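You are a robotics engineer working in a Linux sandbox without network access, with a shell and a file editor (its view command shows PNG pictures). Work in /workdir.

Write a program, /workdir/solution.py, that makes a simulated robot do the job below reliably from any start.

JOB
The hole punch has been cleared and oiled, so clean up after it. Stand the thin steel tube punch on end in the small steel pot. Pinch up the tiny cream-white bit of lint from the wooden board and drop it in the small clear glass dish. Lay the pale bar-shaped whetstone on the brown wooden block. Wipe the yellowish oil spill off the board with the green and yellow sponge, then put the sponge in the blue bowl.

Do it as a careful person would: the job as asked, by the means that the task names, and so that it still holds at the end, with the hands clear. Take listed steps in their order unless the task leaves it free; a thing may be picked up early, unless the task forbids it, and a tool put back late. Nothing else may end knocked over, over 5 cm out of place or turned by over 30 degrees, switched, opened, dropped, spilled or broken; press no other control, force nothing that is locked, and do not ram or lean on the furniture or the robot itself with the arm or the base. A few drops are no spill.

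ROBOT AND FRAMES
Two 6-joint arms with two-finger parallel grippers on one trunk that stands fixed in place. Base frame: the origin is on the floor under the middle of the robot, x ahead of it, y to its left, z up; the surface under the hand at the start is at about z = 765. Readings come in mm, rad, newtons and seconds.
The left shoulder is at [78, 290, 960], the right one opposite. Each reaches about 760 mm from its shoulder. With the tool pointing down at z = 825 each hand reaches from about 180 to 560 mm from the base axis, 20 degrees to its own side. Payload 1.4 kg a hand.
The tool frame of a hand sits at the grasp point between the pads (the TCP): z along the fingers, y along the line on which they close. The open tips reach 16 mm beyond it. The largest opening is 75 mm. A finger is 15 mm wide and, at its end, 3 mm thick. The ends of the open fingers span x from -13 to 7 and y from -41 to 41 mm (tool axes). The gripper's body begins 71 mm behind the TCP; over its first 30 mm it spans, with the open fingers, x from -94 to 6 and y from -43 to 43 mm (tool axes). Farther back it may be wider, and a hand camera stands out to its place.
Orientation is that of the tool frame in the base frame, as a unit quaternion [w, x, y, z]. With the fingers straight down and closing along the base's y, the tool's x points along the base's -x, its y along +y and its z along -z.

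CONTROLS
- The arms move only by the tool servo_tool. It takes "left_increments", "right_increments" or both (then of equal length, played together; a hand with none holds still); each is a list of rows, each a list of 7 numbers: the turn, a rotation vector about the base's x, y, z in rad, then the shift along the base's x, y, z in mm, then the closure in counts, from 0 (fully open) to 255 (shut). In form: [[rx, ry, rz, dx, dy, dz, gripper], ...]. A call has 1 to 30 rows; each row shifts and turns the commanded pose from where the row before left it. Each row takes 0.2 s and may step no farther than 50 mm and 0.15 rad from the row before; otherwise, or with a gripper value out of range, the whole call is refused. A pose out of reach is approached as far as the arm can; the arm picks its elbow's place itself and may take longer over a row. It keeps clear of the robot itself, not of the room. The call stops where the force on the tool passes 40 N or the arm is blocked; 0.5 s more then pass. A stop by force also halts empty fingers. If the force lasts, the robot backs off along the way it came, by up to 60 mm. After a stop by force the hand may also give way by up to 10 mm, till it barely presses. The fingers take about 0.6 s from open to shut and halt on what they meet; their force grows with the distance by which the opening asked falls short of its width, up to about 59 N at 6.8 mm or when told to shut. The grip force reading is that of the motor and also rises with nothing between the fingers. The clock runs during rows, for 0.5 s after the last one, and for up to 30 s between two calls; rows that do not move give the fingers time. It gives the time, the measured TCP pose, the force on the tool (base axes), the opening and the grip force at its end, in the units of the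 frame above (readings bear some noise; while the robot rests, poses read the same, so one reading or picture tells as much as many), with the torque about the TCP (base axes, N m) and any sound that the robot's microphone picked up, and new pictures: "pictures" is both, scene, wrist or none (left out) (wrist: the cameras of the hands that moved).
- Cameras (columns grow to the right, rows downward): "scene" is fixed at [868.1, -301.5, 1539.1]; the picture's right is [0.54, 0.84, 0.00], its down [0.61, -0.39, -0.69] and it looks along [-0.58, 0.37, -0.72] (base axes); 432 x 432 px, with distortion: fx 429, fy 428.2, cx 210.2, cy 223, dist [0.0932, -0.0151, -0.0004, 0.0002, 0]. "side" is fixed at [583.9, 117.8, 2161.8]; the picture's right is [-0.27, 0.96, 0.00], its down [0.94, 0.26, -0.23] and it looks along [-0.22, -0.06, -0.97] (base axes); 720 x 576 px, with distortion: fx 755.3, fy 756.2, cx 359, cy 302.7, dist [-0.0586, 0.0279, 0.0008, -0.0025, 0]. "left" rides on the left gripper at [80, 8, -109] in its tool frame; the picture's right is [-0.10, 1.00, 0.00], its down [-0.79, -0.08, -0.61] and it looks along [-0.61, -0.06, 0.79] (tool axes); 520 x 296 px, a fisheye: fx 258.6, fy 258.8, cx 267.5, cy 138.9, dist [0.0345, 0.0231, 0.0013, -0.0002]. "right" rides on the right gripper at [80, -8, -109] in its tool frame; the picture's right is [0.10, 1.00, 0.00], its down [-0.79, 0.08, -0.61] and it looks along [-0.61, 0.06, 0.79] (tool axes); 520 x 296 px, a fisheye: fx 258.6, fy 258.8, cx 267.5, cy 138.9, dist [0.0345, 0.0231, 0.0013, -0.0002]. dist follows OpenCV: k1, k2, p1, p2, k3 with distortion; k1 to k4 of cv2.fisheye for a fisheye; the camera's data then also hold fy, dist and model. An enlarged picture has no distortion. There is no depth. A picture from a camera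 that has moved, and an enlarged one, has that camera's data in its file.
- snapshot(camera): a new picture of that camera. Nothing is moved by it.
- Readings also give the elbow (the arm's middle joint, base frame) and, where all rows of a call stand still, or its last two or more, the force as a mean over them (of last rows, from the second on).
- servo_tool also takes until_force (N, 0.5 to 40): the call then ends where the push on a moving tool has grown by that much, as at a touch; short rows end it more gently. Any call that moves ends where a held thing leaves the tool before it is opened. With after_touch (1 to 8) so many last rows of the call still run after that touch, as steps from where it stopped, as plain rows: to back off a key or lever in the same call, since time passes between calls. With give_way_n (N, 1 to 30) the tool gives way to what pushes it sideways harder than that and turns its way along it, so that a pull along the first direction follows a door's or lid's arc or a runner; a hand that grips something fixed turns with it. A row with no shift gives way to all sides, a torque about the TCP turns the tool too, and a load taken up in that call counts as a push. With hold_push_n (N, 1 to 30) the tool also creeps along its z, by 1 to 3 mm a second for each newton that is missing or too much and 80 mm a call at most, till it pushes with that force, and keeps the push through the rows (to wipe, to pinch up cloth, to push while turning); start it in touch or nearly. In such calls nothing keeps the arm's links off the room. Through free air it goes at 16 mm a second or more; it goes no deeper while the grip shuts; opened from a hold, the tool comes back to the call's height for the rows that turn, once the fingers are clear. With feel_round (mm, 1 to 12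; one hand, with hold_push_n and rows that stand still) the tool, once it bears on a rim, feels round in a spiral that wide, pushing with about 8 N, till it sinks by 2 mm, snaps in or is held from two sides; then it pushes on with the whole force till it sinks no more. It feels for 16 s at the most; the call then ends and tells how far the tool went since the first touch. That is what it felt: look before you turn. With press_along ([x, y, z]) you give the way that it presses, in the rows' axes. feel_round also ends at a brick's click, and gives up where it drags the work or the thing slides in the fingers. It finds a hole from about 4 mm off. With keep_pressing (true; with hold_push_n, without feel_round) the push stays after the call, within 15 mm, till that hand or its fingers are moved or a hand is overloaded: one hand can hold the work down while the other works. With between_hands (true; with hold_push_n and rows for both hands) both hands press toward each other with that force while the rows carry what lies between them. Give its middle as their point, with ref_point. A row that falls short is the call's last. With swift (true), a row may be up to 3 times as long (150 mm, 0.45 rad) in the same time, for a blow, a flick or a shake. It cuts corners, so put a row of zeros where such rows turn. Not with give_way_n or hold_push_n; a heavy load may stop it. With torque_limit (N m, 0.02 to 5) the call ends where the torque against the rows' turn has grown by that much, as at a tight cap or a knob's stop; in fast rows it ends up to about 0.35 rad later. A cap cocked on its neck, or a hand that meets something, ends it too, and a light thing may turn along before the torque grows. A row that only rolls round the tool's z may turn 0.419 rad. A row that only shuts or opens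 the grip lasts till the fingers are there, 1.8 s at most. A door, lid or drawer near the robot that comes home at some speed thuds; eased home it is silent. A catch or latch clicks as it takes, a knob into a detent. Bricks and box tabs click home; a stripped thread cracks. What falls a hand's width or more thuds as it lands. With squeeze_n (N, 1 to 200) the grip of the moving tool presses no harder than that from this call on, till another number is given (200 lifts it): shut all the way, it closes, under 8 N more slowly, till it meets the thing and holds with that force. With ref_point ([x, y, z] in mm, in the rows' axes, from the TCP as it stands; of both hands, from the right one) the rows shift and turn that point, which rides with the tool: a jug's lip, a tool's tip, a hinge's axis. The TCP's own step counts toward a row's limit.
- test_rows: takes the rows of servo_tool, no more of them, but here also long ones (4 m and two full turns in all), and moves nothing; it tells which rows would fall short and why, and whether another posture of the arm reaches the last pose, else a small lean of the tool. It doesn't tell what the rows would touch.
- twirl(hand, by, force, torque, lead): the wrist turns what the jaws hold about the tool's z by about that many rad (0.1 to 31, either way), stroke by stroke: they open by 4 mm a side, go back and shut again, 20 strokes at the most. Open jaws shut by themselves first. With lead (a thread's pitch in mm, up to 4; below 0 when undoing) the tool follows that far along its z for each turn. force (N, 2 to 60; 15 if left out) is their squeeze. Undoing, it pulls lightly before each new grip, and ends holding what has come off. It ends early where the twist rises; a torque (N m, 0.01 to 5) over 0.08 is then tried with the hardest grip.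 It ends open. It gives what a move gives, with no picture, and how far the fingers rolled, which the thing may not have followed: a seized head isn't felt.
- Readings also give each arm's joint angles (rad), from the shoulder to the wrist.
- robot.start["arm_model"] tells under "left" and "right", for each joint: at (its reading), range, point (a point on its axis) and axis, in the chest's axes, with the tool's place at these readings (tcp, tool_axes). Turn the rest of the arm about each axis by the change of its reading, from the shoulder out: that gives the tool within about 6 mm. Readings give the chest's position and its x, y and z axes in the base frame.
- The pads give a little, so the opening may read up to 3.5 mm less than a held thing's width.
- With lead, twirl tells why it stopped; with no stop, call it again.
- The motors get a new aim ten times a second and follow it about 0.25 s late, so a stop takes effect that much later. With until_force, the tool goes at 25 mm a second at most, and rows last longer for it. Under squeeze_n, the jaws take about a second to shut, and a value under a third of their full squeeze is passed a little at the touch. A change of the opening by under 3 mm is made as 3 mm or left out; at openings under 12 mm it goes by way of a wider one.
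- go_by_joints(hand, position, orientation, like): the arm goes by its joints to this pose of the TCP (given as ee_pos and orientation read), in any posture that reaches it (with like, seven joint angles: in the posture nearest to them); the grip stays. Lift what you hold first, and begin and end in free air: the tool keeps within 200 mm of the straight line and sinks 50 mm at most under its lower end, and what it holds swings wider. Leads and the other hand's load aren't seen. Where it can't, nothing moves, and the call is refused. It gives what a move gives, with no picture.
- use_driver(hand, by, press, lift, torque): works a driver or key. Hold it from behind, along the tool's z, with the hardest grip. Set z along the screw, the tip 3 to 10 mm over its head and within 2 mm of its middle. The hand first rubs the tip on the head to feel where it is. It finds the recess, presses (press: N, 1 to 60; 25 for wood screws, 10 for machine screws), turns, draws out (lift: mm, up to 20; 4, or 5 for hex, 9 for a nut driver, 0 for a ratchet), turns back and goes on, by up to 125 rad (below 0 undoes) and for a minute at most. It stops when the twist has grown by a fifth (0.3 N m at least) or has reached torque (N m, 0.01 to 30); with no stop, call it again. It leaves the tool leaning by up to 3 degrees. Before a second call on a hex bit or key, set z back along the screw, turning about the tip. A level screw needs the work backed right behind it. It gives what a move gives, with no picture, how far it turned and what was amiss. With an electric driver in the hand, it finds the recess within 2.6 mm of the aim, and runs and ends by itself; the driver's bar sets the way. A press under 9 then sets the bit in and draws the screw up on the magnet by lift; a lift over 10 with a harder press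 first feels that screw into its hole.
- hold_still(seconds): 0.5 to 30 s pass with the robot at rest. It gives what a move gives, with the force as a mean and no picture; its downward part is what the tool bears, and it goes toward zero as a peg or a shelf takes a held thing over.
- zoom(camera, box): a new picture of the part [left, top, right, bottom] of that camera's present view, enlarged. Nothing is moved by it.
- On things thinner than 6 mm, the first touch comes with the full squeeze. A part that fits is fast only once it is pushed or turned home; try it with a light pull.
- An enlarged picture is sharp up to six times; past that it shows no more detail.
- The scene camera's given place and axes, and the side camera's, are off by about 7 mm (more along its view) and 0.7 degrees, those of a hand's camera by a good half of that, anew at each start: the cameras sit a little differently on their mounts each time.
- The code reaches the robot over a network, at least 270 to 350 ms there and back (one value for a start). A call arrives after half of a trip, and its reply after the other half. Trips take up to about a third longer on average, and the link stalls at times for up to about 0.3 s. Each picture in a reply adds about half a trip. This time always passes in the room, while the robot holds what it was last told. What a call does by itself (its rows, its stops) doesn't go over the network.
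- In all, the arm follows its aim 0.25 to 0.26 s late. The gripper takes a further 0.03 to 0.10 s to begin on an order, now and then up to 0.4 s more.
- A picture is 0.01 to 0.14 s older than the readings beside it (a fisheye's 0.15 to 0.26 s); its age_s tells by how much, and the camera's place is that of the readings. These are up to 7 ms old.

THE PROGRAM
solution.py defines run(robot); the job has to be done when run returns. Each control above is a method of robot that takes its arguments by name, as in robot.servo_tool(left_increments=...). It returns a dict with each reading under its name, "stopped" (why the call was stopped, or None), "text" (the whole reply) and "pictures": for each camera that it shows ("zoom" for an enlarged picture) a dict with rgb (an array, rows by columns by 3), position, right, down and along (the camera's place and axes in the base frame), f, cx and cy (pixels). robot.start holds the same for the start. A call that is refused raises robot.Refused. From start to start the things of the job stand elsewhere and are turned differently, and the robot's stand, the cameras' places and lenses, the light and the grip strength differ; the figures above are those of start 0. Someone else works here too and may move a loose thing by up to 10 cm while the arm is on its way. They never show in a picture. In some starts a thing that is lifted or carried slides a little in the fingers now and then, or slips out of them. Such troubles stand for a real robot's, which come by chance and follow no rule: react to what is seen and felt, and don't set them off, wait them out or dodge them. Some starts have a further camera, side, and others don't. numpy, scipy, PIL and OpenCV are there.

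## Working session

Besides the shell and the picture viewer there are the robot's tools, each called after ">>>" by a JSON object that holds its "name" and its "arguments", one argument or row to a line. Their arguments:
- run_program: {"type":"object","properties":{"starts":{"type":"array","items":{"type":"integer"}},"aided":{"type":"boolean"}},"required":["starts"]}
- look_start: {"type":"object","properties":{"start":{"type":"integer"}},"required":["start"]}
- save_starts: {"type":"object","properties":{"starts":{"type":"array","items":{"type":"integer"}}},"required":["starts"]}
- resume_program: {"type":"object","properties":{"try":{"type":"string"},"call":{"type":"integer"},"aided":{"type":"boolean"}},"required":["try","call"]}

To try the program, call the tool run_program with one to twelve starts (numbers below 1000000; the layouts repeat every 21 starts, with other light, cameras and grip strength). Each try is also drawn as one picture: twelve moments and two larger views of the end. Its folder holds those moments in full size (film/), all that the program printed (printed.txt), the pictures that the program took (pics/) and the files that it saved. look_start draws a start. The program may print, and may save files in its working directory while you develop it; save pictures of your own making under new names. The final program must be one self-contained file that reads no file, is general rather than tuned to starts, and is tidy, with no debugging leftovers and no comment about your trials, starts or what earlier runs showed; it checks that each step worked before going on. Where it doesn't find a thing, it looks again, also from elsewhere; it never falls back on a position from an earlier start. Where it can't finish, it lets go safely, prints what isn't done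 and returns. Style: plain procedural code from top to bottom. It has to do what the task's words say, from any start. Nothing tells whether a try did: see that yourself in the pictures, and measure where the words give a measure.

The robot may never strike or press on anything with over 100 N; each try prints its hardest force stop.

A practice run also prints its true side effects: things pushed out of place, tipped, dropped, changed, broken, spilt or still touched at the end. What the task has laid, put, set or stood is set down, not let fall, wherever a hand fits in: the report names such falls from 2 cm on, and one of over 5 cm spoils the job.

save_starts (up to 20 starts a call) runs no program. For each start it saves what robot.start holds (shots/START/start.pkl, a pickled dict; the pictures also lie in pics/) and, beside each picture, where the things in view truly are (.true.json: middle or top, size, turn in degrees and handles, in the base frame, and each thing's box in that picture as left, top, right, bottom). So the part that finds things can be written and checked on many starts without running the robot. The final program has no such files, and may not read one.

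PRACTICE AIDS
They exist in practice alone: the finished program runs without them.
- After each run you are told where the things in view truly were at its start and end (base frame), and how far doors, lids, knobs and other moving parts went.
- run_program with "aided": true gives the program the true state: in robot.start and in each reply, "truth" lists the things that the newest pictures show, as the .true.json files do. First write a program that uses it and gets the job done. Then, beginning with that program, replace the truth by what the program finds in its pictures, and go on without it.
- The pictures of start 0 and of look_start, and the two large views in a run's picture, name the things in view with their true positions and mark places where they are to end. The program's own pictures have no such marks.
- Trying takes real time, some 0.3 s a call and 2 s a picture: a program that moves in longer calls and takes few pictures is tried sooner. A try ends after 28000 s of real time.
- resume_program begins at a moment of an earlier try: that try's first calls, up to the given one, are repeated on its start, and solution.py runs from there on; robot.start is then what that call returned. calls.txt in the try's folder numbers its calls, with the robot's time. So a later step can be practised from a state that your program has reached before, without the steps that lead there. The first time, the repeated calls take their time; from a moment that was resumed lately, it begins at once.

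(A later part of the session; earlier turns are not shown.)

```bash
cd /workdir && wc -l core.py shim.py && sed -n 1,330p core.py
```

```text
  900 core.py
   58 shim.py
  958 total
"""Clean up after the hole punch.

The scene camera maps the board and finds the things on it. Before each grasp and each release the
hand's camera is matched to that map, which tells where the hand truly is. Lengths are in mm,
headings and pitches in degrees, joint angles in rad.
"""
import itertools
from types import SimpleNamespace

import cv2
import numpy as np
from scipy.optimize import least_squares
from scipy.spatial import ConvexHull
from scipy.spatial.transform import Rotation

BOARD = 765.0
WORK_AREA = (170, 770, -470, 540)
UP = np.array([0.0, 0.0, 1.0])

# Height, length and width of each thing, whether it is round, and the least score that counts as seen.
# The things are looked for in this order, the plainest first.
SHAPES = {
    "bowl": (56, 140, 140, True, 0.45),
    "sponge": (32, 88, 58, False, 0.40),
    "block": (22, 118, 68, False, 0.42),
    "pot": (50, 48, 48, True, 0.52),
    "stone": (45, 197, 38, False, 0.45),
    "dish": (17, 53, 53, True, 0.36),
    "oil": (0, 62, 62, True, 0.50),
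    "punch": (3, 78, 7, False, 0.36),
    "lint": (3, 8, 8, True, 0.40),
}

# How each thing is taken and put down. pad: the place along the fingers that grips it, at `level` over
# the board and `shifts` from its middle; pitches: the leans of the hand, the best first; widths: the openings
# that mean it is held; rest: the height over the board at which it is let go; rise: the height over that
# place from which it is lowered.
HANDLING = {
    "punch": SimpleNamespace(goal="pot", pad=12, level=4, shifts=(17,), pitches=(-28, -22, -15, -8, 0), opening=30,
                             squeeze=200, widths=(2, 10), weight=0, rest=21, rise=72, release=18),
    "lint": SimpleNamespace(goal="dish", pad=13, level=3, shifts=(0,), pitches=(0, 10, 20, 30, 40), opening=27,
                            squeeze=200, widths=(1, 12), weight=0, rest=16, rise=55, release=24),
    "stone": SimpleNamespace(goal="block", pad=0, level=32, shifts=(0, -8, -16), pitches=range(15, 56, 5), opening=56,
                             squeeze=200, widths=(25, 48), weight=6.5, rest=22, rise=28, release=56),
    "sponge": SimpleNamespace(goal="bowl", pad=0, level=27, shifts=(0,), pitches=(10, 0, 20, 30, 40), opening=75,
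                              squeeze=12, widths=(15, 66), weight=0, rest=24, rise=52, release=75),
}

JOINTS = [0, 1, 3, 4, 5, 6]
STIFFNESS = np.array([80, 80, 80, 10, 10, 10]) * 1000.0
ERROR_SPREAD = np.array([0.015, 0.015, 0.015, 0.04, 0.04, 0.05, 10, 10, 4])
LEAST_ELBOW = 0.62


class Setback(Exception):
    """A step went wrong and has to be begun again."""


# ---------------------------------------------------------------- geometry

def unit(yaw):
    a = np.radians(yaw)
    return np.array([np.cos(a), np.sin(a), 0.0])


def facing(heading, pitch):
    """The tool's axes with the fingers down and leaning by `pitch` toward `heading`."""
    return Rotation.from_euler("ZY", [heading, -pitch], degrees=True).as_matrix() @ np.diag([-1.0, 1, -1])


def turned(rotvec):
    return Rotation.from_rotvec(rotvec).as_matrix()


def turn_between(start, end):
    return Rotation.from_matrix(end @ np.swapaxes(start, -1, -2)).as_rotvec()


def outside(name, yaw, x, y):
    """How far the offsets x, y from a thing's middle lie outside its outline."""
    _, length, width, is_round, _ = SHAPES[name]
    if is_round:
        return np.hypot(x, y) - width / 2
    c, s, _ = unit(yaw)
    return np.maximum(abs(c * x + s * y) - length / 2, abs(c * y - s * x) - width / 2)


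def body_of(thing):
    """Points round the top and the foot of a thing."""
    height, length, width, is_round, _ = SHAPES[thing.name]
    if is_round:
        rim = [unit(a) * width / 2 for a in range(0, 360, 20)]
    else:
        rim = [unit(thing.yaw) * u * length + unit(thing.yaw + 90) * v * width
               for u in np.linspace(-0.5, 0.5, 11) for v in (-0.5, 0, 0.5)]
    return np.vstack([thing.top + rim, thing.top + rim - height * UP])


def moved_to(thing, place):
    return SimpleNamespace(name=thing.name, top=np.r_[place[:2], thing.top[2]], yaw=thing.yaw, score=thing.score)


def hand_parts(opening):
    """Points on the two fingers, the gripper's body and its camera, in the tool frame."""
    profile = ((16, -4, 3), (0, -13, 6), (-15, -30, 10), (-30, -48, 15), (-43, -65, 20), (-55, -80, 24), (-71, -94, 24))
    fingers = [[(x, side * (opening / 2 + y), z) for z, back, thick in profile
                for x in np.linspace(back, 6, 4) for y in (0, thick)] for side in (-1, 1)]
    body = list(itertools.product(np.linspace(-94, 6, 5), np.linspace(-55, 55, 5), (-71, -100, -130)))
    camera = list(itertools.product((35, 65, 96), (-24, 0, 24), (-92, -126)))
    return [np.array(part, float) for part in (*fingers, body, camera)]


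def clearance(job, points, places, axes, skip):
    """For each pose, the least distance from the tool's points to the things that are not skipped."""
    world = places[:, None] + points @ np.swapaxes(axes, 1, 2)
    gaps = [np.maximum(outside(t.name, t.yaw, world[..., 0] - t.top[0], world[..., 1] - t.top[1]),
                       world[..., 2] - t.top[2]).min(1)
            for name, t in job.things.items() if name not in (*skip, "oil", "lint")]
    return np.min(gaps + [np.full(len(places), 100.0)], 0)


# ---------------------------------------------------------------- pictures

def project(cam, points):
    d = (np.asarray(points, float) - cam["position"]) @ np.array([cam["right"], cam["down"], cam["along"]]).T
    depth = np.maximum(d[..., 2], 1e-3)
    x, y = d[..., 0] / depth, d[..., 1] / depth
    k, scale = cam.get("dist"), 1
    if k is not None and cam["model"] == "fisheye":
        r = np.hypot(x, y) + 1e-9
        scale = np.arctan(r) * np.polyval([k[3], k[2], k[1], k[0], 1], np.arctan(r) ** 2) / r
    elif k is not None:
        scale = np.polyval([k[4], k[1], k[0], 1], np.minimum(x * x + y * y, 1.5))
    return np.stack([cam["cx"] + cam["f"] * x * scale, cam["cy"] + cam.get("fy", cam["f"]) * y * scale], -1)


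def carried(cam, axes, place):
    """The camera turned by `axes` about the origin and then shifted to `place`."""
    return dict(cam, position=axes @ cam["position"] + place, **{k: axes @ cam[k] for k in ("right", "down", "along")})


def hide(cam, bodies, margin):
    """The camera with these convex bodies, grown by the margin, left out of its view."""
    clear = cam.get("clear", np.ones(cam["rgb"].shape[:2], np.uint8)).copy()
    grow = margin * np.vstack([np.eye(3), -np.eye(3)])
    for body in bodies:
        points = (body[:, None] + grow).reshape(-1, 3)
        points = points[(points - cam["position"]) @ cam["along"] > 5]
        if len(points):
            cv2.fillConvexPoly(clear, cv2.convexHull(project(cam, points).clip(-9999, 9999).astype(np.int32)), 0)
    return dict(cam, clear=clear)


def around(place, half):
    return (max(place[0] - half, WORK_AREA[0] - 40), min(place[0] + half, WORK_AREA[1] + 40),
            max(place[1] - half, WORK_AREA[2] - 40), min(place[1] + half, WORK_AREA[3] + 40))


def level_grid(area, z, step):
    x, y = np.meshgrid(np.arange(area[0], area[1], step), np.arange(area[2], area[3], step), indexing="ij")
    return np.stack([x, y, np.full(x.shape, float(z))], -1)


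def blur(image, sigma):
    return cv2.GaussianBlur(image, (0, 0), sigma)


def top_view(cams, grid):
    """The pictures laid onto a level grid: the logarithms of the colours, and where the grid is seen."""
    total = np.zeros(grid.shape, np.float32)
    weight = np.zeros(grid.shape[:2], np.float32)
    step = grid[1, 0, 0] - grid[0, 0, 0]
    for cam in cams:
        uv = project(cam, grid).astype(np.float32).clip(-9, 9999)
        distance = np.linalg.norm(grid - cam["position"], axis=-1)
        seen = cv2.remap(hide(cam, [], 0)["clear"], uv, None, cv2.INTER_NEAREST)
        seen *= distance < 3.5 * (cam["position"][2] - grid[0, 0, 2])
        if seen.any():
            w = cv2.distanceTransform(seen, cv2.DIST_L2, 3).clip(0, 20)
            smooth = blur(cam["rgb"].astype(np.float32), 0.4 * step * cam["f"] / np.median(distance[seen > 0]))
            total += w[..., None] * cv2.remap(smooth, uv, None, cv2.INTER_LINEAR, borderMode=cv2.BORDER_REPLICATE)
            weight += w
    return np.log(total / (weight[..., None] + 1e-6) + 10), weight > 0


def against_board(view, seen, board, size):
    """The view less the running median of the board's colours over `size` pixels."""
    board = board & seen if (board & seen).any() else seen
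    filled = np.where(board[..., None], view, np.median(view[board], 0))
    median = cv2.medianBlur((filled * 45).round().astype(np.uint8), min(int(size) | 1, 151))
    return ((view - median / 45) * seen[..., None]).astype(np.float32)


def tint(name, view):
    """How much each spot has the colour of the thing: about 1 on it and 0 on the board."""
    r, g, b = view[..., 0], view[..., 1], view[..., 2]
    return {"bowl": (b - r) / 0.6, "sponge": np.minimum(g - r, g - b + 0.3) / 0.4, "block": (r - g) / 0.15, "pot": -g / 0.9,
            "stone": (b - 0.6 * r) / 0.2, "dish": g, "oil": (2 * g - r - b) / 0.15, "punch": (b - r) / 0.15,
            "lint": np.minimum(r, b) / 0.4}[name]


def edge_field(view, seen, faint):
    """Edges as complex numbers: twice the gradient's angle, and of length 1 where they are not faint."""
    g = (cv2.Sobel(view, cv2.CV_32F, 0, 1) + 1j * cv2.Sobel(view, cv2.CV_32F, 1, 0)) / 8
    return (g * g).mean(2) / ((abs(g) ** 2).mean(2) + faint ** 2) * cv2.erode(seen.astype(np.uint8), np.ones((3, 3)))


def mean_under(image, kernel):
    """At every place, the image's mean under the kernel; for complex ones, the part that agrees."""
    kernel = kernel / abs(kernel).sum()
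    parts = [(image.real, kernel.real)] + [(image.imag, kernel.imag)] * np.iscomplexobj(image)
    return sum(cv2.filter2D(i.astype(np.float32), -1, k.astype(np.float32), borderType=cv2.BORDER_CONSTANT)
               for i, k in parts)


def board_edges(tiles):
    """The edges of the largest wood-coloured region, as half planes."""
    grid = level_grid(WORK_AREA, BOARD, 4)
    view, seen = top_view(tiles, grid)
    view = view - np.median(view[seen], 0)
    wood = seen & (abs(view[..., 0] - view[..., 2]) < 0.15) & (view[..., 1] > -0.6)
    wood = cv2.morphologyEx(wood.astype(np.uint8), cv2.MORPH_OPEN, np.ones((7, 7)))
    _, labels, stats, _ = cv2.connectedComponentsWithStats(cv2.dilate(wood, np.ones((9, 9))))
    return ConvexHull(grid[(labels == 1 + stats[1:, 4].argmax()) & (wood > 0)][:, :2]).equations


def off_board(job, points):
    return (points[..., :2] @ job.edges[:, :2].T + job.edges[:, 2]).max(-1)


def best_match(job, name, cams, centre, reach, step, yaws, lift):
    """The place and turn within reach of the centre at which the thing's outline and colour fit best."""
    height, length, width, is_round, _ = SHAPES[name]
    grid = level_grid(around(centre, reach + length / 2 + width / 4 + height + 35), BOARD + lift + height, step)
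    view, seen = top_view(cams, grid)
    best = SimpleNamespace(name=name, top=centre, yaw=0, score=0.0)
    if not seen.any():
        return best
    edges = edge_field(view, seen, 0.02 if name == "dish" else 0.035)
    board = off_board(job, grid) < 8
    view = against_board(view, seen, board, (30 + 3 * width + 1.5 * length) / step)
    colour = tint(name, view).clip(-0.15, 1.3)
    clutter = np.where(seen, abs(view @ [[0, 3, 0], [0.7, -3, -1.5], [0, 0, 1.5]]).max(2).clip(0, 0.6), 0.12)
    allowed = board & (np.linalg.norm((grid - centre)[..., :2], axis=-1) <= reach)
    eye = cams[0]["position"]
    foot = (eye - centre)[:2] * height / (eye[2] - BOARD - lift)
    band = 4 + width / 8
    n = int((np.hypot(length, width) / 2 + np.linalg.norm(foot) + max(3 * band, 24)) / step) + 2
    x, y = np.mgrid[-n:n + 1, -n:n + 1] * step
    for yaw in [0] if is_round else yaws:
        c, s, _ = unit(yaw)
        along, across = c * x + s * y, c * y - s * x
        top = outside(name, yaw, x, y)
        taper = 20 if name == "bowl" else 0
        body = np.min([outside(name, yaw, x - t * foot[0], y - t * foot[1]) + t * taper for t in np.linspace(0, 1, 9)], 0)
        normal = np.gradient(top, step, axis=0) + 1j * np.gradient(top, step, axis=1)
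        outline = mean_under(edges, normal ** 2 * np.exp(-(top / max(0.8 * step, 0.02 * width + 0.8)) ** 2 / 2))
        if name == "dish":
            spoke = x - 0.55 * foot[0] + 1j * (y - 0.55 * foot[1])
            star = np.exp(8j * np.angle(spoke)) * (abs(spoke) > 4) * (abs(spoke) < 16)
            fine = colour - blur(colour, 2 / step)
            contrast = 1.3 * np.hypot(mean_under(fine, star.real), mean_under(fine, star.imag))
            contrast /= mean_under(abs(fine), abs(star)) + 0.02
        else:
            ring = (body > band / 3) & (body < 4 * band / 3)
            sector = (across > 0) + 2 * (along > 0) * is_round
            beside = np.array([mean_under(colour, ring * (sector == k) * 1.0) for k in np.unique(sector)])
            contrast = mean_under(colour, (top < 0) * 1.0) - (beside.mean(0) if name == "pot" else beside.max(0))
        score = contrast if name == "oil" else np.sqrt(outline.clip(0) * contrast.clip(0))
        if name == "stone":
            streak = (abs(along) < 50) * (abs(across) < 14) * np.where(abs(across) < 4.5, -2.1, 1)
            score *= 0.7 + 0.3 * (mean_under(view[..., 1], streak) / 0.06).clip(0, 1)
        if name == "punch":
            lengthwise = (edges * np.exp(-2j * np.radians(yaw + 90))).real + 0.5 * ~seen
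            ends = [(abs(along - end) < 9) * (abs(across) < 7) * 1.0 for end in (-54, 54)]
            score -= np.max([mean_under(lengthwise, end) for end in ends], 0).clip(0.15) - 0.15
        if name in ("dish", "punch", "lint"):
            score -= 2 * (mean_under(clutter, (body > 0.7 * band) * (body < 3 * band) * 1.0) - 0.1).clip(0)
        at = np.unravel_index((score * allowed).argmax(), score.shape)
        if allowed[at] and score[at] > best.score:
            best = SimpleNamespace(name=name, top=grid[at], yaw=yaw, score=float(score[at]))
    return best


def find(job, name, cams, near=None, reach=700, lift=0, least=None):
    """The thing as these pictures show it, within reach of where `near` is, or None."""
    centre, yaw = (near.top, near.yaw) if near else (np.array([470, 35, BOARD]), 0)
    step = 1.25 if name in ("dish", "punch", "lint") else 2 if name in ("pot", "oil") else 4
    rough = best_match(job, name, cams, centre, reach, step, yaw + np.arange(-90, 90, 6), lift)
    thing = best_match(job, name, cams, rough.top, 12, min(step, 2), rough.yaw + np.arange(-6, 7, 1.5), lift)
    return thing if max(rough.score, thing.score) >= (least or SHAPES[name][4]) else None


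def grain(cams, grid):
    """The fine texture of the top view, and where it is seen."""
    view, seen = top_view(cams, grid)
    w = seen.astype(np.float32)
    fine, coarse = (blur(view.mean(2) * w, s) / (blur(w, s) + 1e-4) for s in (0.7, 5))
    return np.tanh((fine - coarse) * w / 0.08), seen


def matching_spots(cam, tiles, grid, half, search, stride):
    """Spots of the board as the camera places them, and where the same spots lie on the map."""
    mine, seen = grain([cam], grid)
    mapped, known = grain(tiles, grid)
    mapped = cv2.copyMakeBorder(mapped, search, search, search, search, cv2.BORDER_CONSTANT)
    step = grid[1, 0, 0] - grid[0, 0, 0]
    pairs = []
    for i, j in itertools.product(range(half, grid.shape[0] - half, stride), range(half, grid.shape[1] - half, stride)):
        patch = np.s_[i - half:i + half + 1, j - half:j + half + 1]
        if (seen[patch] & known[patch]).mean() < 0.85:
            continue
        fit = cv2.matchTemplate(mapped[i - half:i + half + 2 * search + 1, j - half:j + half + 2 * search + 1],
                                mine[patch], cv2.TM_CCOEFF_NORMED)
        _, peak, _, (b, a) = cv2.minMaxLoc(fit)
        if peak > 0.4 and 0 < a < 2 * search and 0 < b < 2 * search:
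            da, db = ((lo - hi) / (2 * (lo + hi - 2 * peak) - 1e-9)
                      for lo, hi in ((fit[a - 1, b], fit[a + 1, b]), (fit[a, b - 1], fit[a, b + 1])))
            pairs.append((grid[i, j], grid[i, j] + step * np.array([a + da - search, b + db - search, 0])))
    return np.array(pairs)


def register(lens, place, axes, tiles):
    """The shift and turn of the tool that make its camera's picture agree with the map, or None."""
    def camera(change):
        return carried(lens, turned(change[3:]) @ axes, place + change[:3])

    change = np.zeros(6)
    area = around(place + 70 * axes[:, 2], 230 + (place[2] - BOARD) / 2)
    for step, half, search, stride, tolerance in ((2.5, 12, 26, 5, 4), (2.5, 12, 8, 6, 2.5), (1.25, 18, 5, 10, 1.5)):
```

```bash
cd /workdir && sed -n 330,640p core.py
```

```text
    for step, half, search, stride, tolerance in ((2.5, 12, 26, 5, 4), (2.5, 12, 8, 6, 2.5), (1.25, 18, 5, 10, 1.5)):
        pairs = matching_spots(camera(change), tiles, level_grid(area, BOARD, step), half, search, stride)
        if len(pairs) < 20:
            return None
        agree = cv2.findHomography(pairs[:, 0, :2], pairs[:, 1, :2], cv2.RANSAC, tolerance, maxIters=3000)[1]
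        pairs = pairs[agree.ravel() > 0]
        if len(pairs) < 20:
            return None
        pixels = project(camera(change), pairs[:, 0])
        change = least_squares(lambda c: np.r_[(project(camera(c), pairs[:, 1]) - pixels).ravel(), c[:3] / 6, c[3:] * 40],
                               change, loss="soft_l1", x_scale=[2] * 3 + [0.01] * 3).x
    return change if len(pairs) >= 35 else None


def lens_shift(lens):
    """How far the camera truly sits from its given place, by the outline of the open fingers, and a score."""
    outer = ((40.3, 12), (41.3, 10), (42.2, 5), (43, 0), (44, -5), (45, -10), (46.7, -15), (48.5, -20), (50.5, -25),
             (52.5, -30))
    inner = ((36.2, 10), (35.2, 5), (34.2, 0), (33.2, -5))
    pairs = ([((y - 1.2, z), (y + 1.2, z)) for y, z in outer] + [((y + 1.2, z), (y - 1.2, z)) for y, z in inner]
             + [((38.6, 12), (38.6, 17.5))] * 4)
    points = np.array([[(6, side * pair[k][0], pair[k][1]) for side in (-1, 1) for pair in pairs] for k in (0, 1)])
    light = blur(np.log(lens["rgb"].mean(2).astype(np.float32) + 10), 0.6)
    axes = np.array([lens["right"], lens["down"], lens["along"]])
    shift = np.zeros(3)
    for across, along in ((np.arange(-11, 11.1, 0.5), np.arange(-10, 11, 2)), (np.arange(-0.6, 0.7, 0.2), np.arange(-2, 2.1, 0.5))):
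        trials = shift + np.array(list(itertools.product(across, across, along))) @ axes
        on, off = (cv2.remap(light, uv, None, cv2.INTER_LINEAR)
                   for uv in project(lens, points[:, None] - trials[None, :, None]).astype(np.float32))
        scores = (off - on).clip(-0.3, 0.9).mean(1)
        shift = trials[scores.argmax()]
    return shift, scores.max()


# ---------------------------------------------------------------- the arms

def make_arm(start, side):
    model = start["arm_model"][side]
    chest = np.array(start["chest position"])
    axes = np.array(model["axis"])[JOINTS]
    limits = np.array(model["range"])[JOINTS] + [0.04, -0.04]
    limits[2, 0] = LEAST_ELBOW
    return SimpleNamespace(side=side, sign=1 if side == "left" else -1, at=np.array(model["at"])[JOINTS], limits=limits,
                           pivots=np.array(model["point"])[JOINTS] + chest, axes=axes / np.linalg.norm(axes, axis=1)[:, None],
                           tcp=np.array(model["tcp"]) + chest, tool=Rotation.from_matrix(np.array(model["tool_axes"]).T).as_matrix(),
                           error=np.zeros(9), mount=np.zeros(3), mount_score=0.45, opening=75, weight=0, load=None)


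def forward(arm, q):
    """For rows of joint angles: the tool's places and axes, the Jacobians and the joints' places."""
    turn, shift = np.eye(3)[None], np.zeros((len(q), 3))
    axes, pivots = [], []
    for i in range(6):
        pivots.append(turn @ arm.pivots[i] + shift)
        turn = turn @ turned(np.outer(q[:, i] - arm.at[i], arm.axes[i]))
        shift = pivots[i] - turn @ arm.pivots[i]
        axes.append(turn @ arm.axes[i])
    places, axes, pivots = turn @ arm.tcp + shift, np.stack(axes, 1), np.stack(pivots, 1)
    jacobians = np.concatenate([np.cross(axes, places[:, None] - pivots), axes], 2).transpose(0, 2, 1)
    return places, turn @ arm.tool, jacobians, pivots


def inverse(arm, places, axes):
    """The joint readings that bring the tool nearest to these poses on the map, and what they miss by."""
    q = np.tile(arm.at, (len(places), 1))
    scale = np.array([1, 1, 1, 400, 400, 400])
    free = np.ones(q.shape)
    for _ in range(30):
        at, turn, jacobians, _ = forward(arm, q + arm.error[:6])
        miss = np.hstack([places - arm.error[6:] - at, turn_between(turn, axes)]) * scale
        jacobians = jacobians * scale[:, None]
        pull = (miss[:, None] @ jacobians)[:, 0]
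        free = np.where(pull < 0, q > arm.limits[:, 0], q < arm.limits[:, 1])
        jacobians = jacobians * free[:, None]
        step = np.linalg.solve(jacobians.transpose(0, 2, 1) @ jacobians + 25 * np.eye(6), (pull * free)[..., None])[..., 0]
        q = np.clip(q + step / np.maximum(1, abs(step).max(1, keepdims=True) / 0.4), *arm.limits.T)
    return q, np.linalg.norm(miss, axis=1)


def joints(job, arm):
    return np.array(job.now[arm.side + "_joint angles"])[None, JOINTS]


def pose(job, arm):
    """Where the tool truly is on the map, as far as is known."""
    places, axes, _, _ = forward(arm, joints(job, arm) + arm.error[:6])
    return places[0] + arm.error[6:], axes[0]


def bearing(arm, place):
    return np.degrees(np.arctan2(place[1] - arm.pivots[0, 1], place[0] - arm.pivots[0, 0]))


def tool_points(arm, opening, load):
    return np.vstack(hand_parts(opening) + ([load.points] if load else []))


def command_for(arm, q):
    """The pose to ask for so that the soft joints come to rest at q under the weight in the hand."""
    places, axes, _, _ = forward(arm, q + forward(arm, q)[2][:, 2] * arm.weight / STIFFNESS)
    return places[0], axes[0]


def servo(job, arm, steps, **options):
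    """Play these turns and shifts; a stop by force or a lost load is a setback."""
    rows = [[*map(float, step), round(255 * (1 - arm.opening / 75))] for step in steps]
    for first in range(0, len(rows), 30):
        job.now = job.robot.servo_tool(**{arm.side + "_increments": rows[first:first + 30]}, **options)
        if arm.load and job.now[arm.side + "_width"] < HANDLING[arm.load.name].widths[0]:
            name, arm.load, arm.weight = arm.load.name, None, 0
            job.things[name] = moved_to(job.things[name], pose(job, arm)[0])
            raise Setback(f"the {name} left the fingers")
        if job.now["stopped"]:
            raise Setback(job.now["stopped"])


def move(job, arm, place, axes, speed=40, weight=None):
    """Go straight to a pose, by `speed` mm a row; `weight` is what the hand bears from then on."""
    start, start_axes = command_for(arm, joints(job, arm))
    arm.weight = arm.weight if weight is None else weight
    end, end_axes = command_for(arm, inverse(arm, place[None], axes[None])[0])
    step = np.r_[turn_between(start_axes, end_axes), end - start]
    rows = int(max(np.linalg.norm(step[3:]) / speed, np.linalg.norm(step[:3]) / (0.04 + speed / 400))) + 1
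    servo(job, arm, [step / rows] * rows)


def lift(job, arm, height, speed, weight=None):
    """Go straight up to a height, and make up for what the joints' friction leaves of the way."""
    place, axes = pose(job, arm)
    for _ in range(3):
        move(job, arm, np.r_[place[:2], height], axes, speed, weight)
        if pose(job, arm)[0][2] > height - 8:
            break


def lower(job, arm, place, axes, heights):
    """Come down on a place by stages; each makes up for what the joints' friction left of the one before."""
    for height in heights:
        for _ in range(2):
            move(job, arm, np.r_[place[:2], min(place[2] + height, pose(job, arm)[0][2])], axes, 10)
            miss = pose(job, arm)[0] - place - height * UP
            if np.linalg.norm(miss[:2]) < 3.5 and miss[2] < 5:
                break


def touch_down(job, arm, place, axes):
    """From just above a place on the board, go on down until the board stops the tool."""
    move(job, arm, place - 4 * UP, axes, 7)
    for _ in range(5):
        height = pose(job, arm)[0][2]
        servo(job, arm, [[0, 0, 0, 0, 0, -4]])
        if height - pose(job, arm)[0][2] < 1.5 and height < place[2] + 9:
            break


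def grip(job, arm, opening, **options):
    arm.opening = opening
    servo(job, arm, np.zeros((3, 6)), **options)


def travel(job, arm, place, axes):
    """Go to a pose by the lowest way that keeps clear of the board and the things on it."""
    start, start_axes = pose(job, arm)
    points = tool_points(arm, job.now[arm.side + "_width"], arm.load)
    share = np.linspace(0, 1, 30)[:, None]
    turns = turned(share * turn_between(start_axes, axes)) @ start_axes
    for height in np.arange(min(start[2], place[2]), 1000, 10):
        first, last = (np.r_[p[:2], max(p[2], height)] for p in (start, place))
        way = first + share * (last - first)
        lowest = (way[:, 2:] + turns[:, 2] @ points.T).min()
        if lowest > BOARD + 25 and clearance(job, points, way, turns, [arm.load.name] if arm.load else []).min() > 20:
            break
    speed = 18 if arm.weight else 28 if arm.load else 40
    if first[2] > start[2] + 3:
        lift(job, arm, first[2], speed)
    move(job, arm, last, axes, speed)
    if last[2] > place[2] + 3:
        move(job, arm, place, axes, speed)


def park(job, arm):
    """Take the arm out of the scene camera's view of the board."""
    place = arm.pivots[0] * [1, 1, 0] + 260 * unit(55 * arm.sign) + (BOARD + 195) * UP
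    if np.linalg.norm(pose(job, arm)[0] - place) > 60:
        travel(job, arm, place, facing(55 * arm.sign, 15))


# ---------------------------------------------------------------- looking

def scene_pictures(job, area, span):
    """Enlarged pictures, each about `span` mm wide, that cover the area, with the robot left out of them."""
    cam = job.robot.start["pictures"]["scene"]
    size = np.array(cam["rgb"].shape[1::-1])
    grid = level_grid(area, BOARD + 20, 20).reshape(-1, 3)
    uv = project(cam, grid)
    uv = uv[((uv >= 0) & (uv < size)).all(1)]
    if len(uv) < 10:
        return []
    low, extent = uv.min(0), np.ptp(uv, axis=0)
    counts = np.ceil(extent / (span * cam["f"] / np.linalg.norm(grid.mean(0) - cam["position"]))).astype(int)
    side = int((extent / counts).max()) + 4
    pictures = []
    for corner in itertools.product(*(np.linspace(a, a + b - side, n) for a, b, n in zip(low, extent, counts))):
        left, top = np.clip(corner, 0, size - side).astype(int).tolist()
        if ((uv > [left, top]) & (uv < [left + side, top + side])).all(1).sum() > 8:
            pictures.append(job.robot.zoom(camera="scene", box=[left, top, left + side, top + side])["pictures"]["zoom"])
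    for arm in job.arms:
        place, axes = pose(job, arm)
        pivots = forward(arm, joints(job, arm) + arm.error[:6])[3][0] + arm.error[6:]
        parts = hand_parts(job.now[arm.side + "_width"]) + ([arm.load.points] if arm.load else [])
        links = [pivots[i:i + 2] for i in range(5)]
        pictures = [hide(hide(p, links, 65), [place + part @ axes.T for part in parts], 7) for p in pictures]
    return pictures


def hand_picture(job, arm, picture=None):
    """A picture of the hand's camera, placed on the map; what that takes corrects the arm's model."""
    picture = picture or job.robot.snapshot(camera=arm.side)["pictures"][arm.side]
    read_axes = Rotation.from_quat(np.roll(job.now[arm.side + "_orientation"], -1)).as_matrix()
    lens = carried(picture, read_axes.T, -read_axes.T @ job.now[arm.side + "_ee_pos"])
    width = job.now[arm.side + "_width"]
    if width > 74:
        shift, score = lens_shift(lens)
        if score > arm.mount_score:
            arm.mount, arm.mount_score = shift, score
    lens = hide(carried(lens, np.eye(3), arm.mount), hand_parts(width)[:3] + ([arm.load.points] if arm.load else []), 4)
    change = register(lens, *pose(job, arm), job.tiles)
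    if change is not None:
        effect = np.hstack([forward(arm, joints(job, arm) + arm.error[:6])[2][0], np.eye(6, 3)]) * ERROR_SPREAD
        noise = np.diag([0.5, 0.5, 0.5, 0.003, 0.003, 0.003]) ** 2
        arm.error = arm.error + ERROR_SPREAD * (effect.T @ np.linalg.solve(effect @ effect.T + noise, change))
    place, axes = pose(job, arm)
    return carried(lens, axes, place)


def without_others(job, cams, names):
    bodies = [body_of(job.things[name]) for name in names if name in job.things and name != "oil"]
    return [hide(cam, bodies, 7) for cam in cams]


def plainer_than(job, name):
    """The things that could be taken for this one, and those that are already put away."""
    order = list(SHAPES)
    return [other for other in order if other != name and (order.index(other) < order.index(name) or other in job.done)]


def survey(job):
    """Map the board afresh with the arms out of the way."""
    for arm in job.arms:
        park(job, arm)
    job.tiles = scene_pictures(job, WORK_AREA, 330)
    if job.edges is None:
        job.edges, job.first_tiles = board_edges(job.tiles), job.tiles


def find_again(job, old, cams, reach):
    """A thing that was seen before. What looked just so on the first map, where it did not lie, is something else."""
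    before = [hide(cam, [body_of(job.first_seen[old.name])], 7) for cam in job.first_tiles]
    for _ in range(3):
        new = find(job, old.name, cams, old, reach)
        if not new or not find(job, old.name, before, new, 4, 0, 0.65 * new.score):
            return new
        cams = [hide(cam, [body_of(new)], 3) for cam in cams]
    return None


def find_all(job):
    """Find on the map what is still to be dealt with."""
    for name in SHAPES:
        if name not in job.done:
            old = job.things.pop(name, None)
            cams = without_others(job, job.tiles, plainer_than(job, name))
            new = (find_again(job, old, cams, 140) or find_again(job, old, cams, 700)) if old else find(job, name, cams)
            if new:
                job.things[name] = new
                job.first_seen.setdefault(name, new)


def search(job, name):
    """Look over the board with the hands' cameras for a thing that the scene camera does not show."""
    for arm in job.arms:
        for heading, distance in itertools.product((15, -25, -60), (250, 400)):
            place = arm.pivots[0] * [1, 1, 0] + distance * unit(heading * arm.sign) + (BOARD + 150) * UP
            travel(job, arm, place, facing(heading * arm.sign, 10))
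            thing = find(job, name, without_others(job, [hand_picture(job, arm)], plainer_than(job, name)))
            if thing:
                job.things[name] = thing
                job.first_seen.setdefault(name, thing)
                return
        park(job, arm)
    raise Setback(f"the {name} is nowhere to be seen")


def has_moved(job, arm, name):
    """Look at the thing from where the hand is, note where it lies, and tell whether that is elsewhere."""
    old = job.things[name]
    others = [other for other in plainer_than(job, name) if not arm.load or other != arm.load.name]
    close = without_others(job, [hand_picture(job, arm)], others)
    new = name in ("punch", "lint") and find(job, name, close, old, 12, 0, 0.6 * SHAPES[name][4])
    if new:
        new.score = old.score
        job.things[name] = new
    else:
        scene = without_others(job, scene_pictures(job, around(old.top, 120 + SHAPES[name][1] / 2), 480), others)
        new = find_again(job, old, scene, 120) or find_again(job, old, close, 120) or old
        if new.score < 0.72 * old.score:
            new = old
    moved = np.linalg.norm(new.top - old.top) > 12 or (not SHAPES[name][3] and abs(new.yaw - old.yaw) > 10)
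    if moved:
        job.things[name] = new
    return moved
```

```bash
cd /workdir && sed -n 640,1000p core.py; cat shim.py
```

```text
    return moved


# ---------------------------------------------------------------- planning

def strain(job, arm, poses, rise, points, skip):
    """The cost of each pose: out of reach there or `rise` above, nearly stretched out, or close to things."""
    places, axes = (np.array(part) for part in zip(*poses))
    q, miss = inverse(arm, np.vstack([places, places + rise * UP]), np.vstack([axes, axes]))
    cost = 2 * miss.clip(0, 50) + 5 * (0.95 - q[:, 2]).clip(0) + 5 * (abs(q[:, 5]) - 1.6).clip(0)
    gap = clearance(job, points, places, axes, skip)
    return cost.reshape(2, -1).max(0) + 0.06 * (25 - gap).clip(0) + 0.4 * (5 - gap).clip(0)


def grasp_pose(thing, turn, pitch, shift):
    how = HANDLING[thing.name]
    axes = facing(thing.yaw + turn, pitch)
    return np.r_[thing.top[:2], BOARD + how.level] + shift * unit(thing.yaw + turn) - how.pad * axes[:, 2], axes


def as_load(thing, place, axes):
    """The thing as the hand holds it at this pose: its points, and the one that is to go to the goal."""
    heading = np.degrees(np.arctan2(-axes[0, 1], axes[1, 1]))
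    anchor = np.r_[thing.top[:2], BOARD]
    if thing.name == "punch":
        anchor += 3 * UP - 17 * unit(heading)
    anchor = (anchor - place) @ axes
    return SimpleNamespace(name=thing.name, points=(body_of(thing) - place) @ axes - [0, anchor[1], 0],
                           anchor=anchor * [1, 0, 1], pitch=np.degrees(np.arctan2(axes[:, 2] @ unit(heading), -axes[2, 2])),
                           taken=(place, axes))


def release_pose(job, arm, load):
    """The best pose in which to let go of the load at its goal, and its cost."""
    how = HANDLING[load.name]
    goal = job.things[how.goal]
    pitches = {"punch": (55, 48), "lint": (10, 20, 30, 40, 50), "stone": (load.pitch,),
               "sponge": (load.pitch, load.pitch + 10, load.pitch + 20, load.pitch - 10)}[load.name]
    offsets = {"punch": (6,), "stone": (0, -7, -14, -21)}.get(load.name, (0,))
    ahead = bearing(arm, goal.top)
    poses, costs = [], []
    for swing, pitch, offset in itertools.product(range(-45, 46, 9), pitches, offsets):
        axes = facing(ahead + swing, pitch)
        poses.append((np.r_[goal.top[:2], BOARD + how.rest] + offset * unit(ahead) - axes @ load.anchor, axes))
        askew = abs(unit(ahead + swing) @ unit(goal.yaw + 90)) if load.name == "stone" else 0
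        costs.append(0.005 * abs(swing) + 0.05 * abs(pitch - pitches[0]) + 0.1 * abs(offset - offsets[0]) + 0.4 * askew)
    costs += strain(job, arm, poses, how.rise, tool_points(arm, how.release, load), (load.name, how.goal))
    return poses[costs.argmin()], costs.min()


def choose_grasp(job, name):
    """The arm and the grasp with which the thing is best taken and brought to its goal."""
    thing, how = job.things[name], HANDLING[name]
    turns = range(-360, 361, 15 if name == "lint" else 180)
    options = []
    for arm in job.arms:
        grasps = [g for g in itertools.product(turns, how.pitches, how.shifts) if abs(thing.yaw + g[0]) <= 110]
        costs = strain(job, arm, [grasp_pose(thing, *g) for g in grasps], 40, tool_points(arm, how.opening, None), (name,))
        for (turn, pitch, shift), cost in zip(grasps, costs):
            cost += (0.025 if name == "stone" else 0.08) * abs(pitch - how.pitches[0]) + 0.1 * abs(shift - how.shifts[0])
            options.append((cost + 0.005 * abs(thing.yaw + turn - bearing(arm, thing.top)), arm, (turn, pitch, shift)))
    best = (25, None, None)
    for cost, arm, grasp in sorted(options, key=lambda option: option[0])[:60]:
        if cost < best[0]:
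            cost += release_pose(job, arm, as_load(thing, *grasp_pose(thing, *grasp)))[1]
            best = min(best, (cost, arm, grasp), key=lambda option: option[0])
    if best[1] is None:
        raise Setback(f"the {name} or the {how.goal} is out of reach")
    return best[1:]


# ---------------------------------------------------------------- the steps

def pick_up(job, name):
    """Take the thing and lift it off the board; returns the arm that holds it."""
    how = HANDLING[name]
    for _ in range(4):
        arm, grasp = choose_grasp(job, name)
        park(job, next(other for other in job.arms if other is not arm))
        place, axes = grasp_pose(job.things[name], *grasp)
        travel(job, arm, place + 90 * UP, axes)
        if not has_moved(job, arm, name):
            place, axes = grasp_pose(job.things[name], *grasp)
            move(job, arm, place + 40 * UP, axes, 20)
            if not has_moved(job, arm, name):
                break
    else:
        raise Setback(f"the {name} does not stay in its place")
    place, axes = grasp_pose(job.things[name], *grasp)
    arm.opening = how.opening
    if how.pad:
        lower(job, arm, place, axes, (22, 10))
        touch_down(job, arm, place, axes)
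    else:
        lower(job, arm, place, axes, (30, 14, 0))
        if pose(job, arm)[0][2] > place[2] + 9:
            raise Setback(f"the fingers do not go down beside the {name}")
    grip(job, arm, 0, squeeze_n=how.squeeze)
    if not how.widths[0] <= job.now[arm.side + "_width"] <= how.widths[1]:
        raise Setback(f"the {name} is not between the fingers")
    place, axes = pose(job, arm)
    arm.load = as_load(job.things[name], place, axes)
    lift(job, arm, place[2] + 35, 12, how.weight)
    return arm


def let_go(job, arm, opening):
    """Open the fingers and draw them back."""
    arm.load = None
    grip(job, arm, opening)
    place, axes = pose(job, arm)
    move(job, arm, place - 45 * axes[:, 2] + 20 * UP, axes, 15, 0)
    arm.opening = 75


def put_down(job, arm):
    """Bring the load over its goal, lower it and let go."""
    name, how = arm.load.name, HANDLING[arm.load.name]
    for _ in range(4):
        (place, axes), cost = release_pose(job, arm, arm.load)
        if cost > 25:
            raise Setback(f"the {how.goal} is out of reach")
        travel(job, arm, place + (how.rise + 8) * UP, axes)
        if not has_moved(job, arm, how.goal):
            break
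    else:
        raise Setback(f"the {how.goal} does not stay in its place")
    lower(job, arm, place, axes, (how.rise, how.rise / 2))
    move(job, arm, place, axes, 8)
    if pose(job, arm)[0][2] > place[2] + 5:
        move(job, arm, place, axes, 8)
    if how.weight:
        move(job, arm, *pose(job, arm), 8, 0)
        if abs(pose(job, arm)[0][2] - place[2]) > 15:
            move(job, arm, place + how.rise * UP, axes, 12, how.weight)
            raise Setback(f"the {name} does not come to rest on the {how.goal}")
    let_go(job, arm, how.release)
    job.things[name] = moved_to(job.things[name], job.things[how.goal].top)


def oil_spots(job, cams):
    """The spots on and near the spill that still have the colour of oil, and the share of it that is in view."""
    spill = job.things["oil"].top
    grid = level_grid(around(spill, 130), BOARD, 2)
    view, seen = top_view(without_others(job, cams, ["bowl"]), grid)
    distance = np.linalg.norm(grid - spill, axis=-1)
    if not seen.any():
        return np.zeros((0, 3)), 0
    oily = blur(tint("oil", against_board(view, seen, off_board(job, grid) < 0, 100)), 1) > 0.45
    oily = cv2.morphologyEx(oily.astype(np.uint8), cv2.MORPH_OPEN, np.ones((3, 3))) > 0
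    return grid[oily & (distance < 58)], seen[distance < 42].mean()


def wipe(job, arm):
    """Rub the sponge over the spill, there and back, until the scene camera shows no more oil."""
    centre = job.things["oil"].top
    eye = job.robot.start["pictures"]["scene"]["position"]
    away = (centre - eye) * [1, 1, 0] / np.linalg.norm((centre - eye)[:2])
    points = tool_points(arm, job.now[arm.side + "_width"], arm.load)
    for _ in range(5):
        ways = []
        for swing, side in itertools.product(range(-60, 61, 15), (1, -1)):
            heading = bearing(arm, centre) + swing
            axes = facing(heading, arm.load.pitch)
            spots = np.array([centre + u * unit(heading) + side * v * unit(heading + 90)
                              for u, v in ((-13, 68), (-13, -55), (13, -55), (13, 55))])
            poses = [(spot - axes @ arm.load.anchor, axes) for spot in spots]
            cost = strain(job, arm, poses, 30, points, ("sponge",)).max() + 0.1 * (off_board(job, spots) + 50).clip(0).max()
            ways.append((cost + 0.004 * abs(swing), [place for place, _ in poses], axes))
        _, places, axes = min(ways, key=lambda way: way[0])
        travel(job, arm, places[0] + 25 * UP, axes)
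        lower(job, arm, places[0], axes, (8,))
        move(job, arm, places[0] - 5 * UP, axes, 6)
        steps = [np.r_[0, 0, 0, (b - a) / n] for a, b, n in zip(places, places[1:], (12, 3, 11)) for _ in range(n)]
        servo(job, arm, steps, hold_push_n=5, press_along=[0, 0, -1])
        move(job, arm, pose(job, arm)[0] + 30 * UP, axes, 12)
        for height in (90, 140):
            travel(job, arm, job.things["oil"].top + 25 * away + height * UP - axes @ arm.load.anchor, axes)
            left, in_view = oil_spots(job, scene_pictures(job, around(job.things["oil"].top, 110), 480))
            if in_view > 0.95:
                break
        if len(left) < 8 and in_view > 0.7:
            job.done.add("oil")
            return
        centre = left.mean(0) if len(left) else centre


def recover(job):
    """After a setback: put back what a hand still holds, and get the fingers open and off the board."""
    for arm in job.arms:
        try:
            if arm.load:
                place, axes = arm.load.taken
                travel(job, arm, place + 30 * UP, axes)
                lower(job, arm, place, axes, (15, 3))
                move(job, arm, *pose(job, arm), 8, 0)
        except Setback as trouble:
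            print("While putting back:", trouble)
        try:
            if arm.opening < 75 or pose(job, arm)[0][2] < BOARD + 80:
                let_go(job, arm, min(75, job.now[arm.side + "_width"] + 22))
        except Setback as trouble:
            print("While drawing back:", trouble)


def rod_in_pot(job):
    """Whether a thin bright line crosses the dark mouth of the pot."""
    pot = job.things["pot"].top
    grid = level_grid(around(pot, 30), pot[2], 0.5)
    light = blur(top_view(job.tiles, grid)[0].mean(2), 0.6)
    ridge = cv2.morphologyEx(light, cv2.MORPH_TOPHAT, cv2.getStructuringElement(cv2.MORPH_ELLIPSE, (17, 17)))
    return ((ridge > 0.2) & (np.linalg.norm(grid - pot, axis=-1) < 18.5)).sum() > 20


def is_in_place(job, name):
    """Whether the map shows the thing in or on its goal; if so, both are noted as done."""
    goal = job.things.get(HANDLING[name].goal)
    if goal is None:
        return False
    if name == "punch":
        thing = rod_in_pot(job) and SimpleNamespace(name="pot", top=goal.top + 35 * UP, yaw=0)
    else:
        reach, lift, least = {"lint": (22, 8, 0.3), "stone": (45, 22, 0.4), "sponge": (40, 19, 0.3)}[name]
        thing = find(job, name, job.tiles, goal, reach, lift, least)
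        if thing and name == "stone" and outside("block", goal.yaw, *(thing.top - goal.top)[:2]) > -9:
            thing = None
    if thing:
        job.things[name] = thing
        job.done |= {name, HANDLING[name].goal}
    return bool(thing)


def run(robot):
    job = SimpleNamespace(robot=robot, now=robot.start, things={}, done=set(), edges=None, first_seen={},
                          arms=[make_arm(robot.start, side) for side in ("left", "right")])
    survey(job)
    job.now, parked = robot.start, job.now
    for arm in job.arms:
        hand_picture(job, arm, robot.start["pictures"][arm.side])
    job.now = parked
    for name, how in HANDLING.items():
        for _ in range(5):
            try:
                find_all(job)
                to_wipe = name == "sponge" and "oil" not in job.done
                for needed in [how.goal, name] + ["oil"] * to_wipe:
                    if needed not in job.things:
                        search(job, needed)
                arm = pick_up(job, name)
                if to_wipe:
                    wipe(job, arm)
                put_down(job, arm)
            except Setback as trouble:
                print(f"Setback with the {name}: {trouble}")
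                recover(job)
            survey(job)
            if is_in_place(job, name):
                break
    undone = [f"the {name} is not at the {how.goal}" for name, how in HANDLING.items() if name not in job.done]
    undone += ["the oil is not wiped up"] * ("oil" not in job.done)
    print("Not done: " + "; ".join(undone) if undone else "All done.")


# ---- development shim
import pickle as _pk, sys as _sys, time as _time, traceback as _tb
_LOG = open('log.txt', 'w'); _REC = []; _N = [0]; _T = {}; _J = []
np.set_printoptions(suppress=True, linewidth=250, precision=1)
_NAMES = {'fine hole punch': 'punch', 'tool pot': 'pot', 'bit of lint': 'lint', 'glass dish': 'dish', 'whetstone': 'stone', 'burnishing block': 'block', 'sponge': 'sponge', 'water bowl': 'bowl'}
def _log(*a): print(*a, file=_LOG, flush=True)
def _stack():
    f = _sys._getframe(2); n = []
    while f and f.f_code.co_name != 'run':
        if not f.f_code.co_name.startswith(('_', '<')) and f.f_code.co_name not in ('servo', 'move'): n.append(f.f_code.co_name)
        f = f.f_back
    return '/'.join(n[::-1])
class _Robot:
    def __init__(s, r): s.r = r; s.start = r.start; s.Refused = r.Refused
    def __getattr__(s, name):
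        def _call(**k):
            r = getattr(s.r, name)(**k); _N[0] += 1; where = _stack()
            _REC.append((_N[0], where, name, {a: b for a, b in r.items() if a != 'pictures'}, r.get('pictures'), k))
            if name == 'servo_tool':
                h = 'left' if 'left_increments' in k else 'right'; rows = np.array(k[h + '_increments'])
                R = Rotation.from_quat(np.roll(r[h + '_orientation'], -1)).as_matrix()
                e = Rotation.from_matrix(R @ np.diag([-1., 1, -1])).as_euler('ZYX', degrees=True) * [1, -1, 1]
                x = [l[:110] for l in r['text'].split('\n') if not l.startswith(('left_', 'right_', 'chest', 't:', 'left joints', 'right joints', 'stops so'))]
                _log(_N[0], where, h[0], f"t{r['t']}", len(rows), 'd', rows[:, 3:6].sum(0).round(), 'p', np.round(r[h + '_ee_pos']), e.round(), 'el', round(r[h + '_joint angles'][3], 2), 'F', np.round(r[h + '_contact_force']), 'w', r[h + '_width'], x or '')
            for t in r.get('truth') or []:
                n = _NAMES.get(t['name'])
                if n and (n not in _T or np.linalg.norm(np.array(t['centre']) - _T[n]) > 1.5):
                    _T[n] = np.array(t['centre']); _log('   TRUE', _N[0], n, t['centre'], 'yaw', t.get('yaw'), 'tilt', t.get('tilt'), t.get('foot_top_z'))
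            return r
        return _call
def _wrap(name, show):
    f = globals()[name]
    def _g(*a, **k):
        r = f(*a, **k); t = show(a, r)
        if t: _log('  ', name, t)
        return r
    globals()[name] = _g
_wrap('register', lambda a, r: 'FAIL' if r is None else f'{r[:3]} {np.degrees(r[3:])}')
_wrap('find', lambda a, r: f'{a[1]} {"w" if a[2] and a[2][0].get("model") == "fisheye" else "s"} ' + (f'{r.top} {r.yaw:.0f} s{r.score:.2f}' if r else 'none'))
_wrap('choose_grasp', lambda a, r: f'{r[0].side} {r[1]}')
_wrap('oil_spots', lambda a, r: f'{len(r[0])} {r[1]:.2f}')
_wrap('is_in_place', lambda a, r: f'{a[1]} {r} cpu {_time.process_time():.0f}')
_wrap('recover', lambda a, r: 'done')
_mv = move
def move(job, arm, place, axes, *a, **k):
    if not _J: _J.append(job)
    try: _mv(job, arm, place, axes, *a, **k)
    finally:
        p, R = pose(job, arm); _LOG.seek(_LOG.tell() - 1); _log(' | to', place.round(), 'err', (p - place).round(), round(np.degrees(np.linalg.norm(turn_between(axes, R))), 1))
move.__name__ = '_move'
_run = run
def run(robot):
    _REC.append((0, 'start', 'start', {a: b for a, b in robot.start.items() if a != 'pictures'}, robot.start['pictures'], {}))
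    try: _run(_Robot(robot))
    except Exception: _log(_tb.format_exc()); raise
    finally: _pk.dump(_REC, open('rec.pkl', 'wb'))
```

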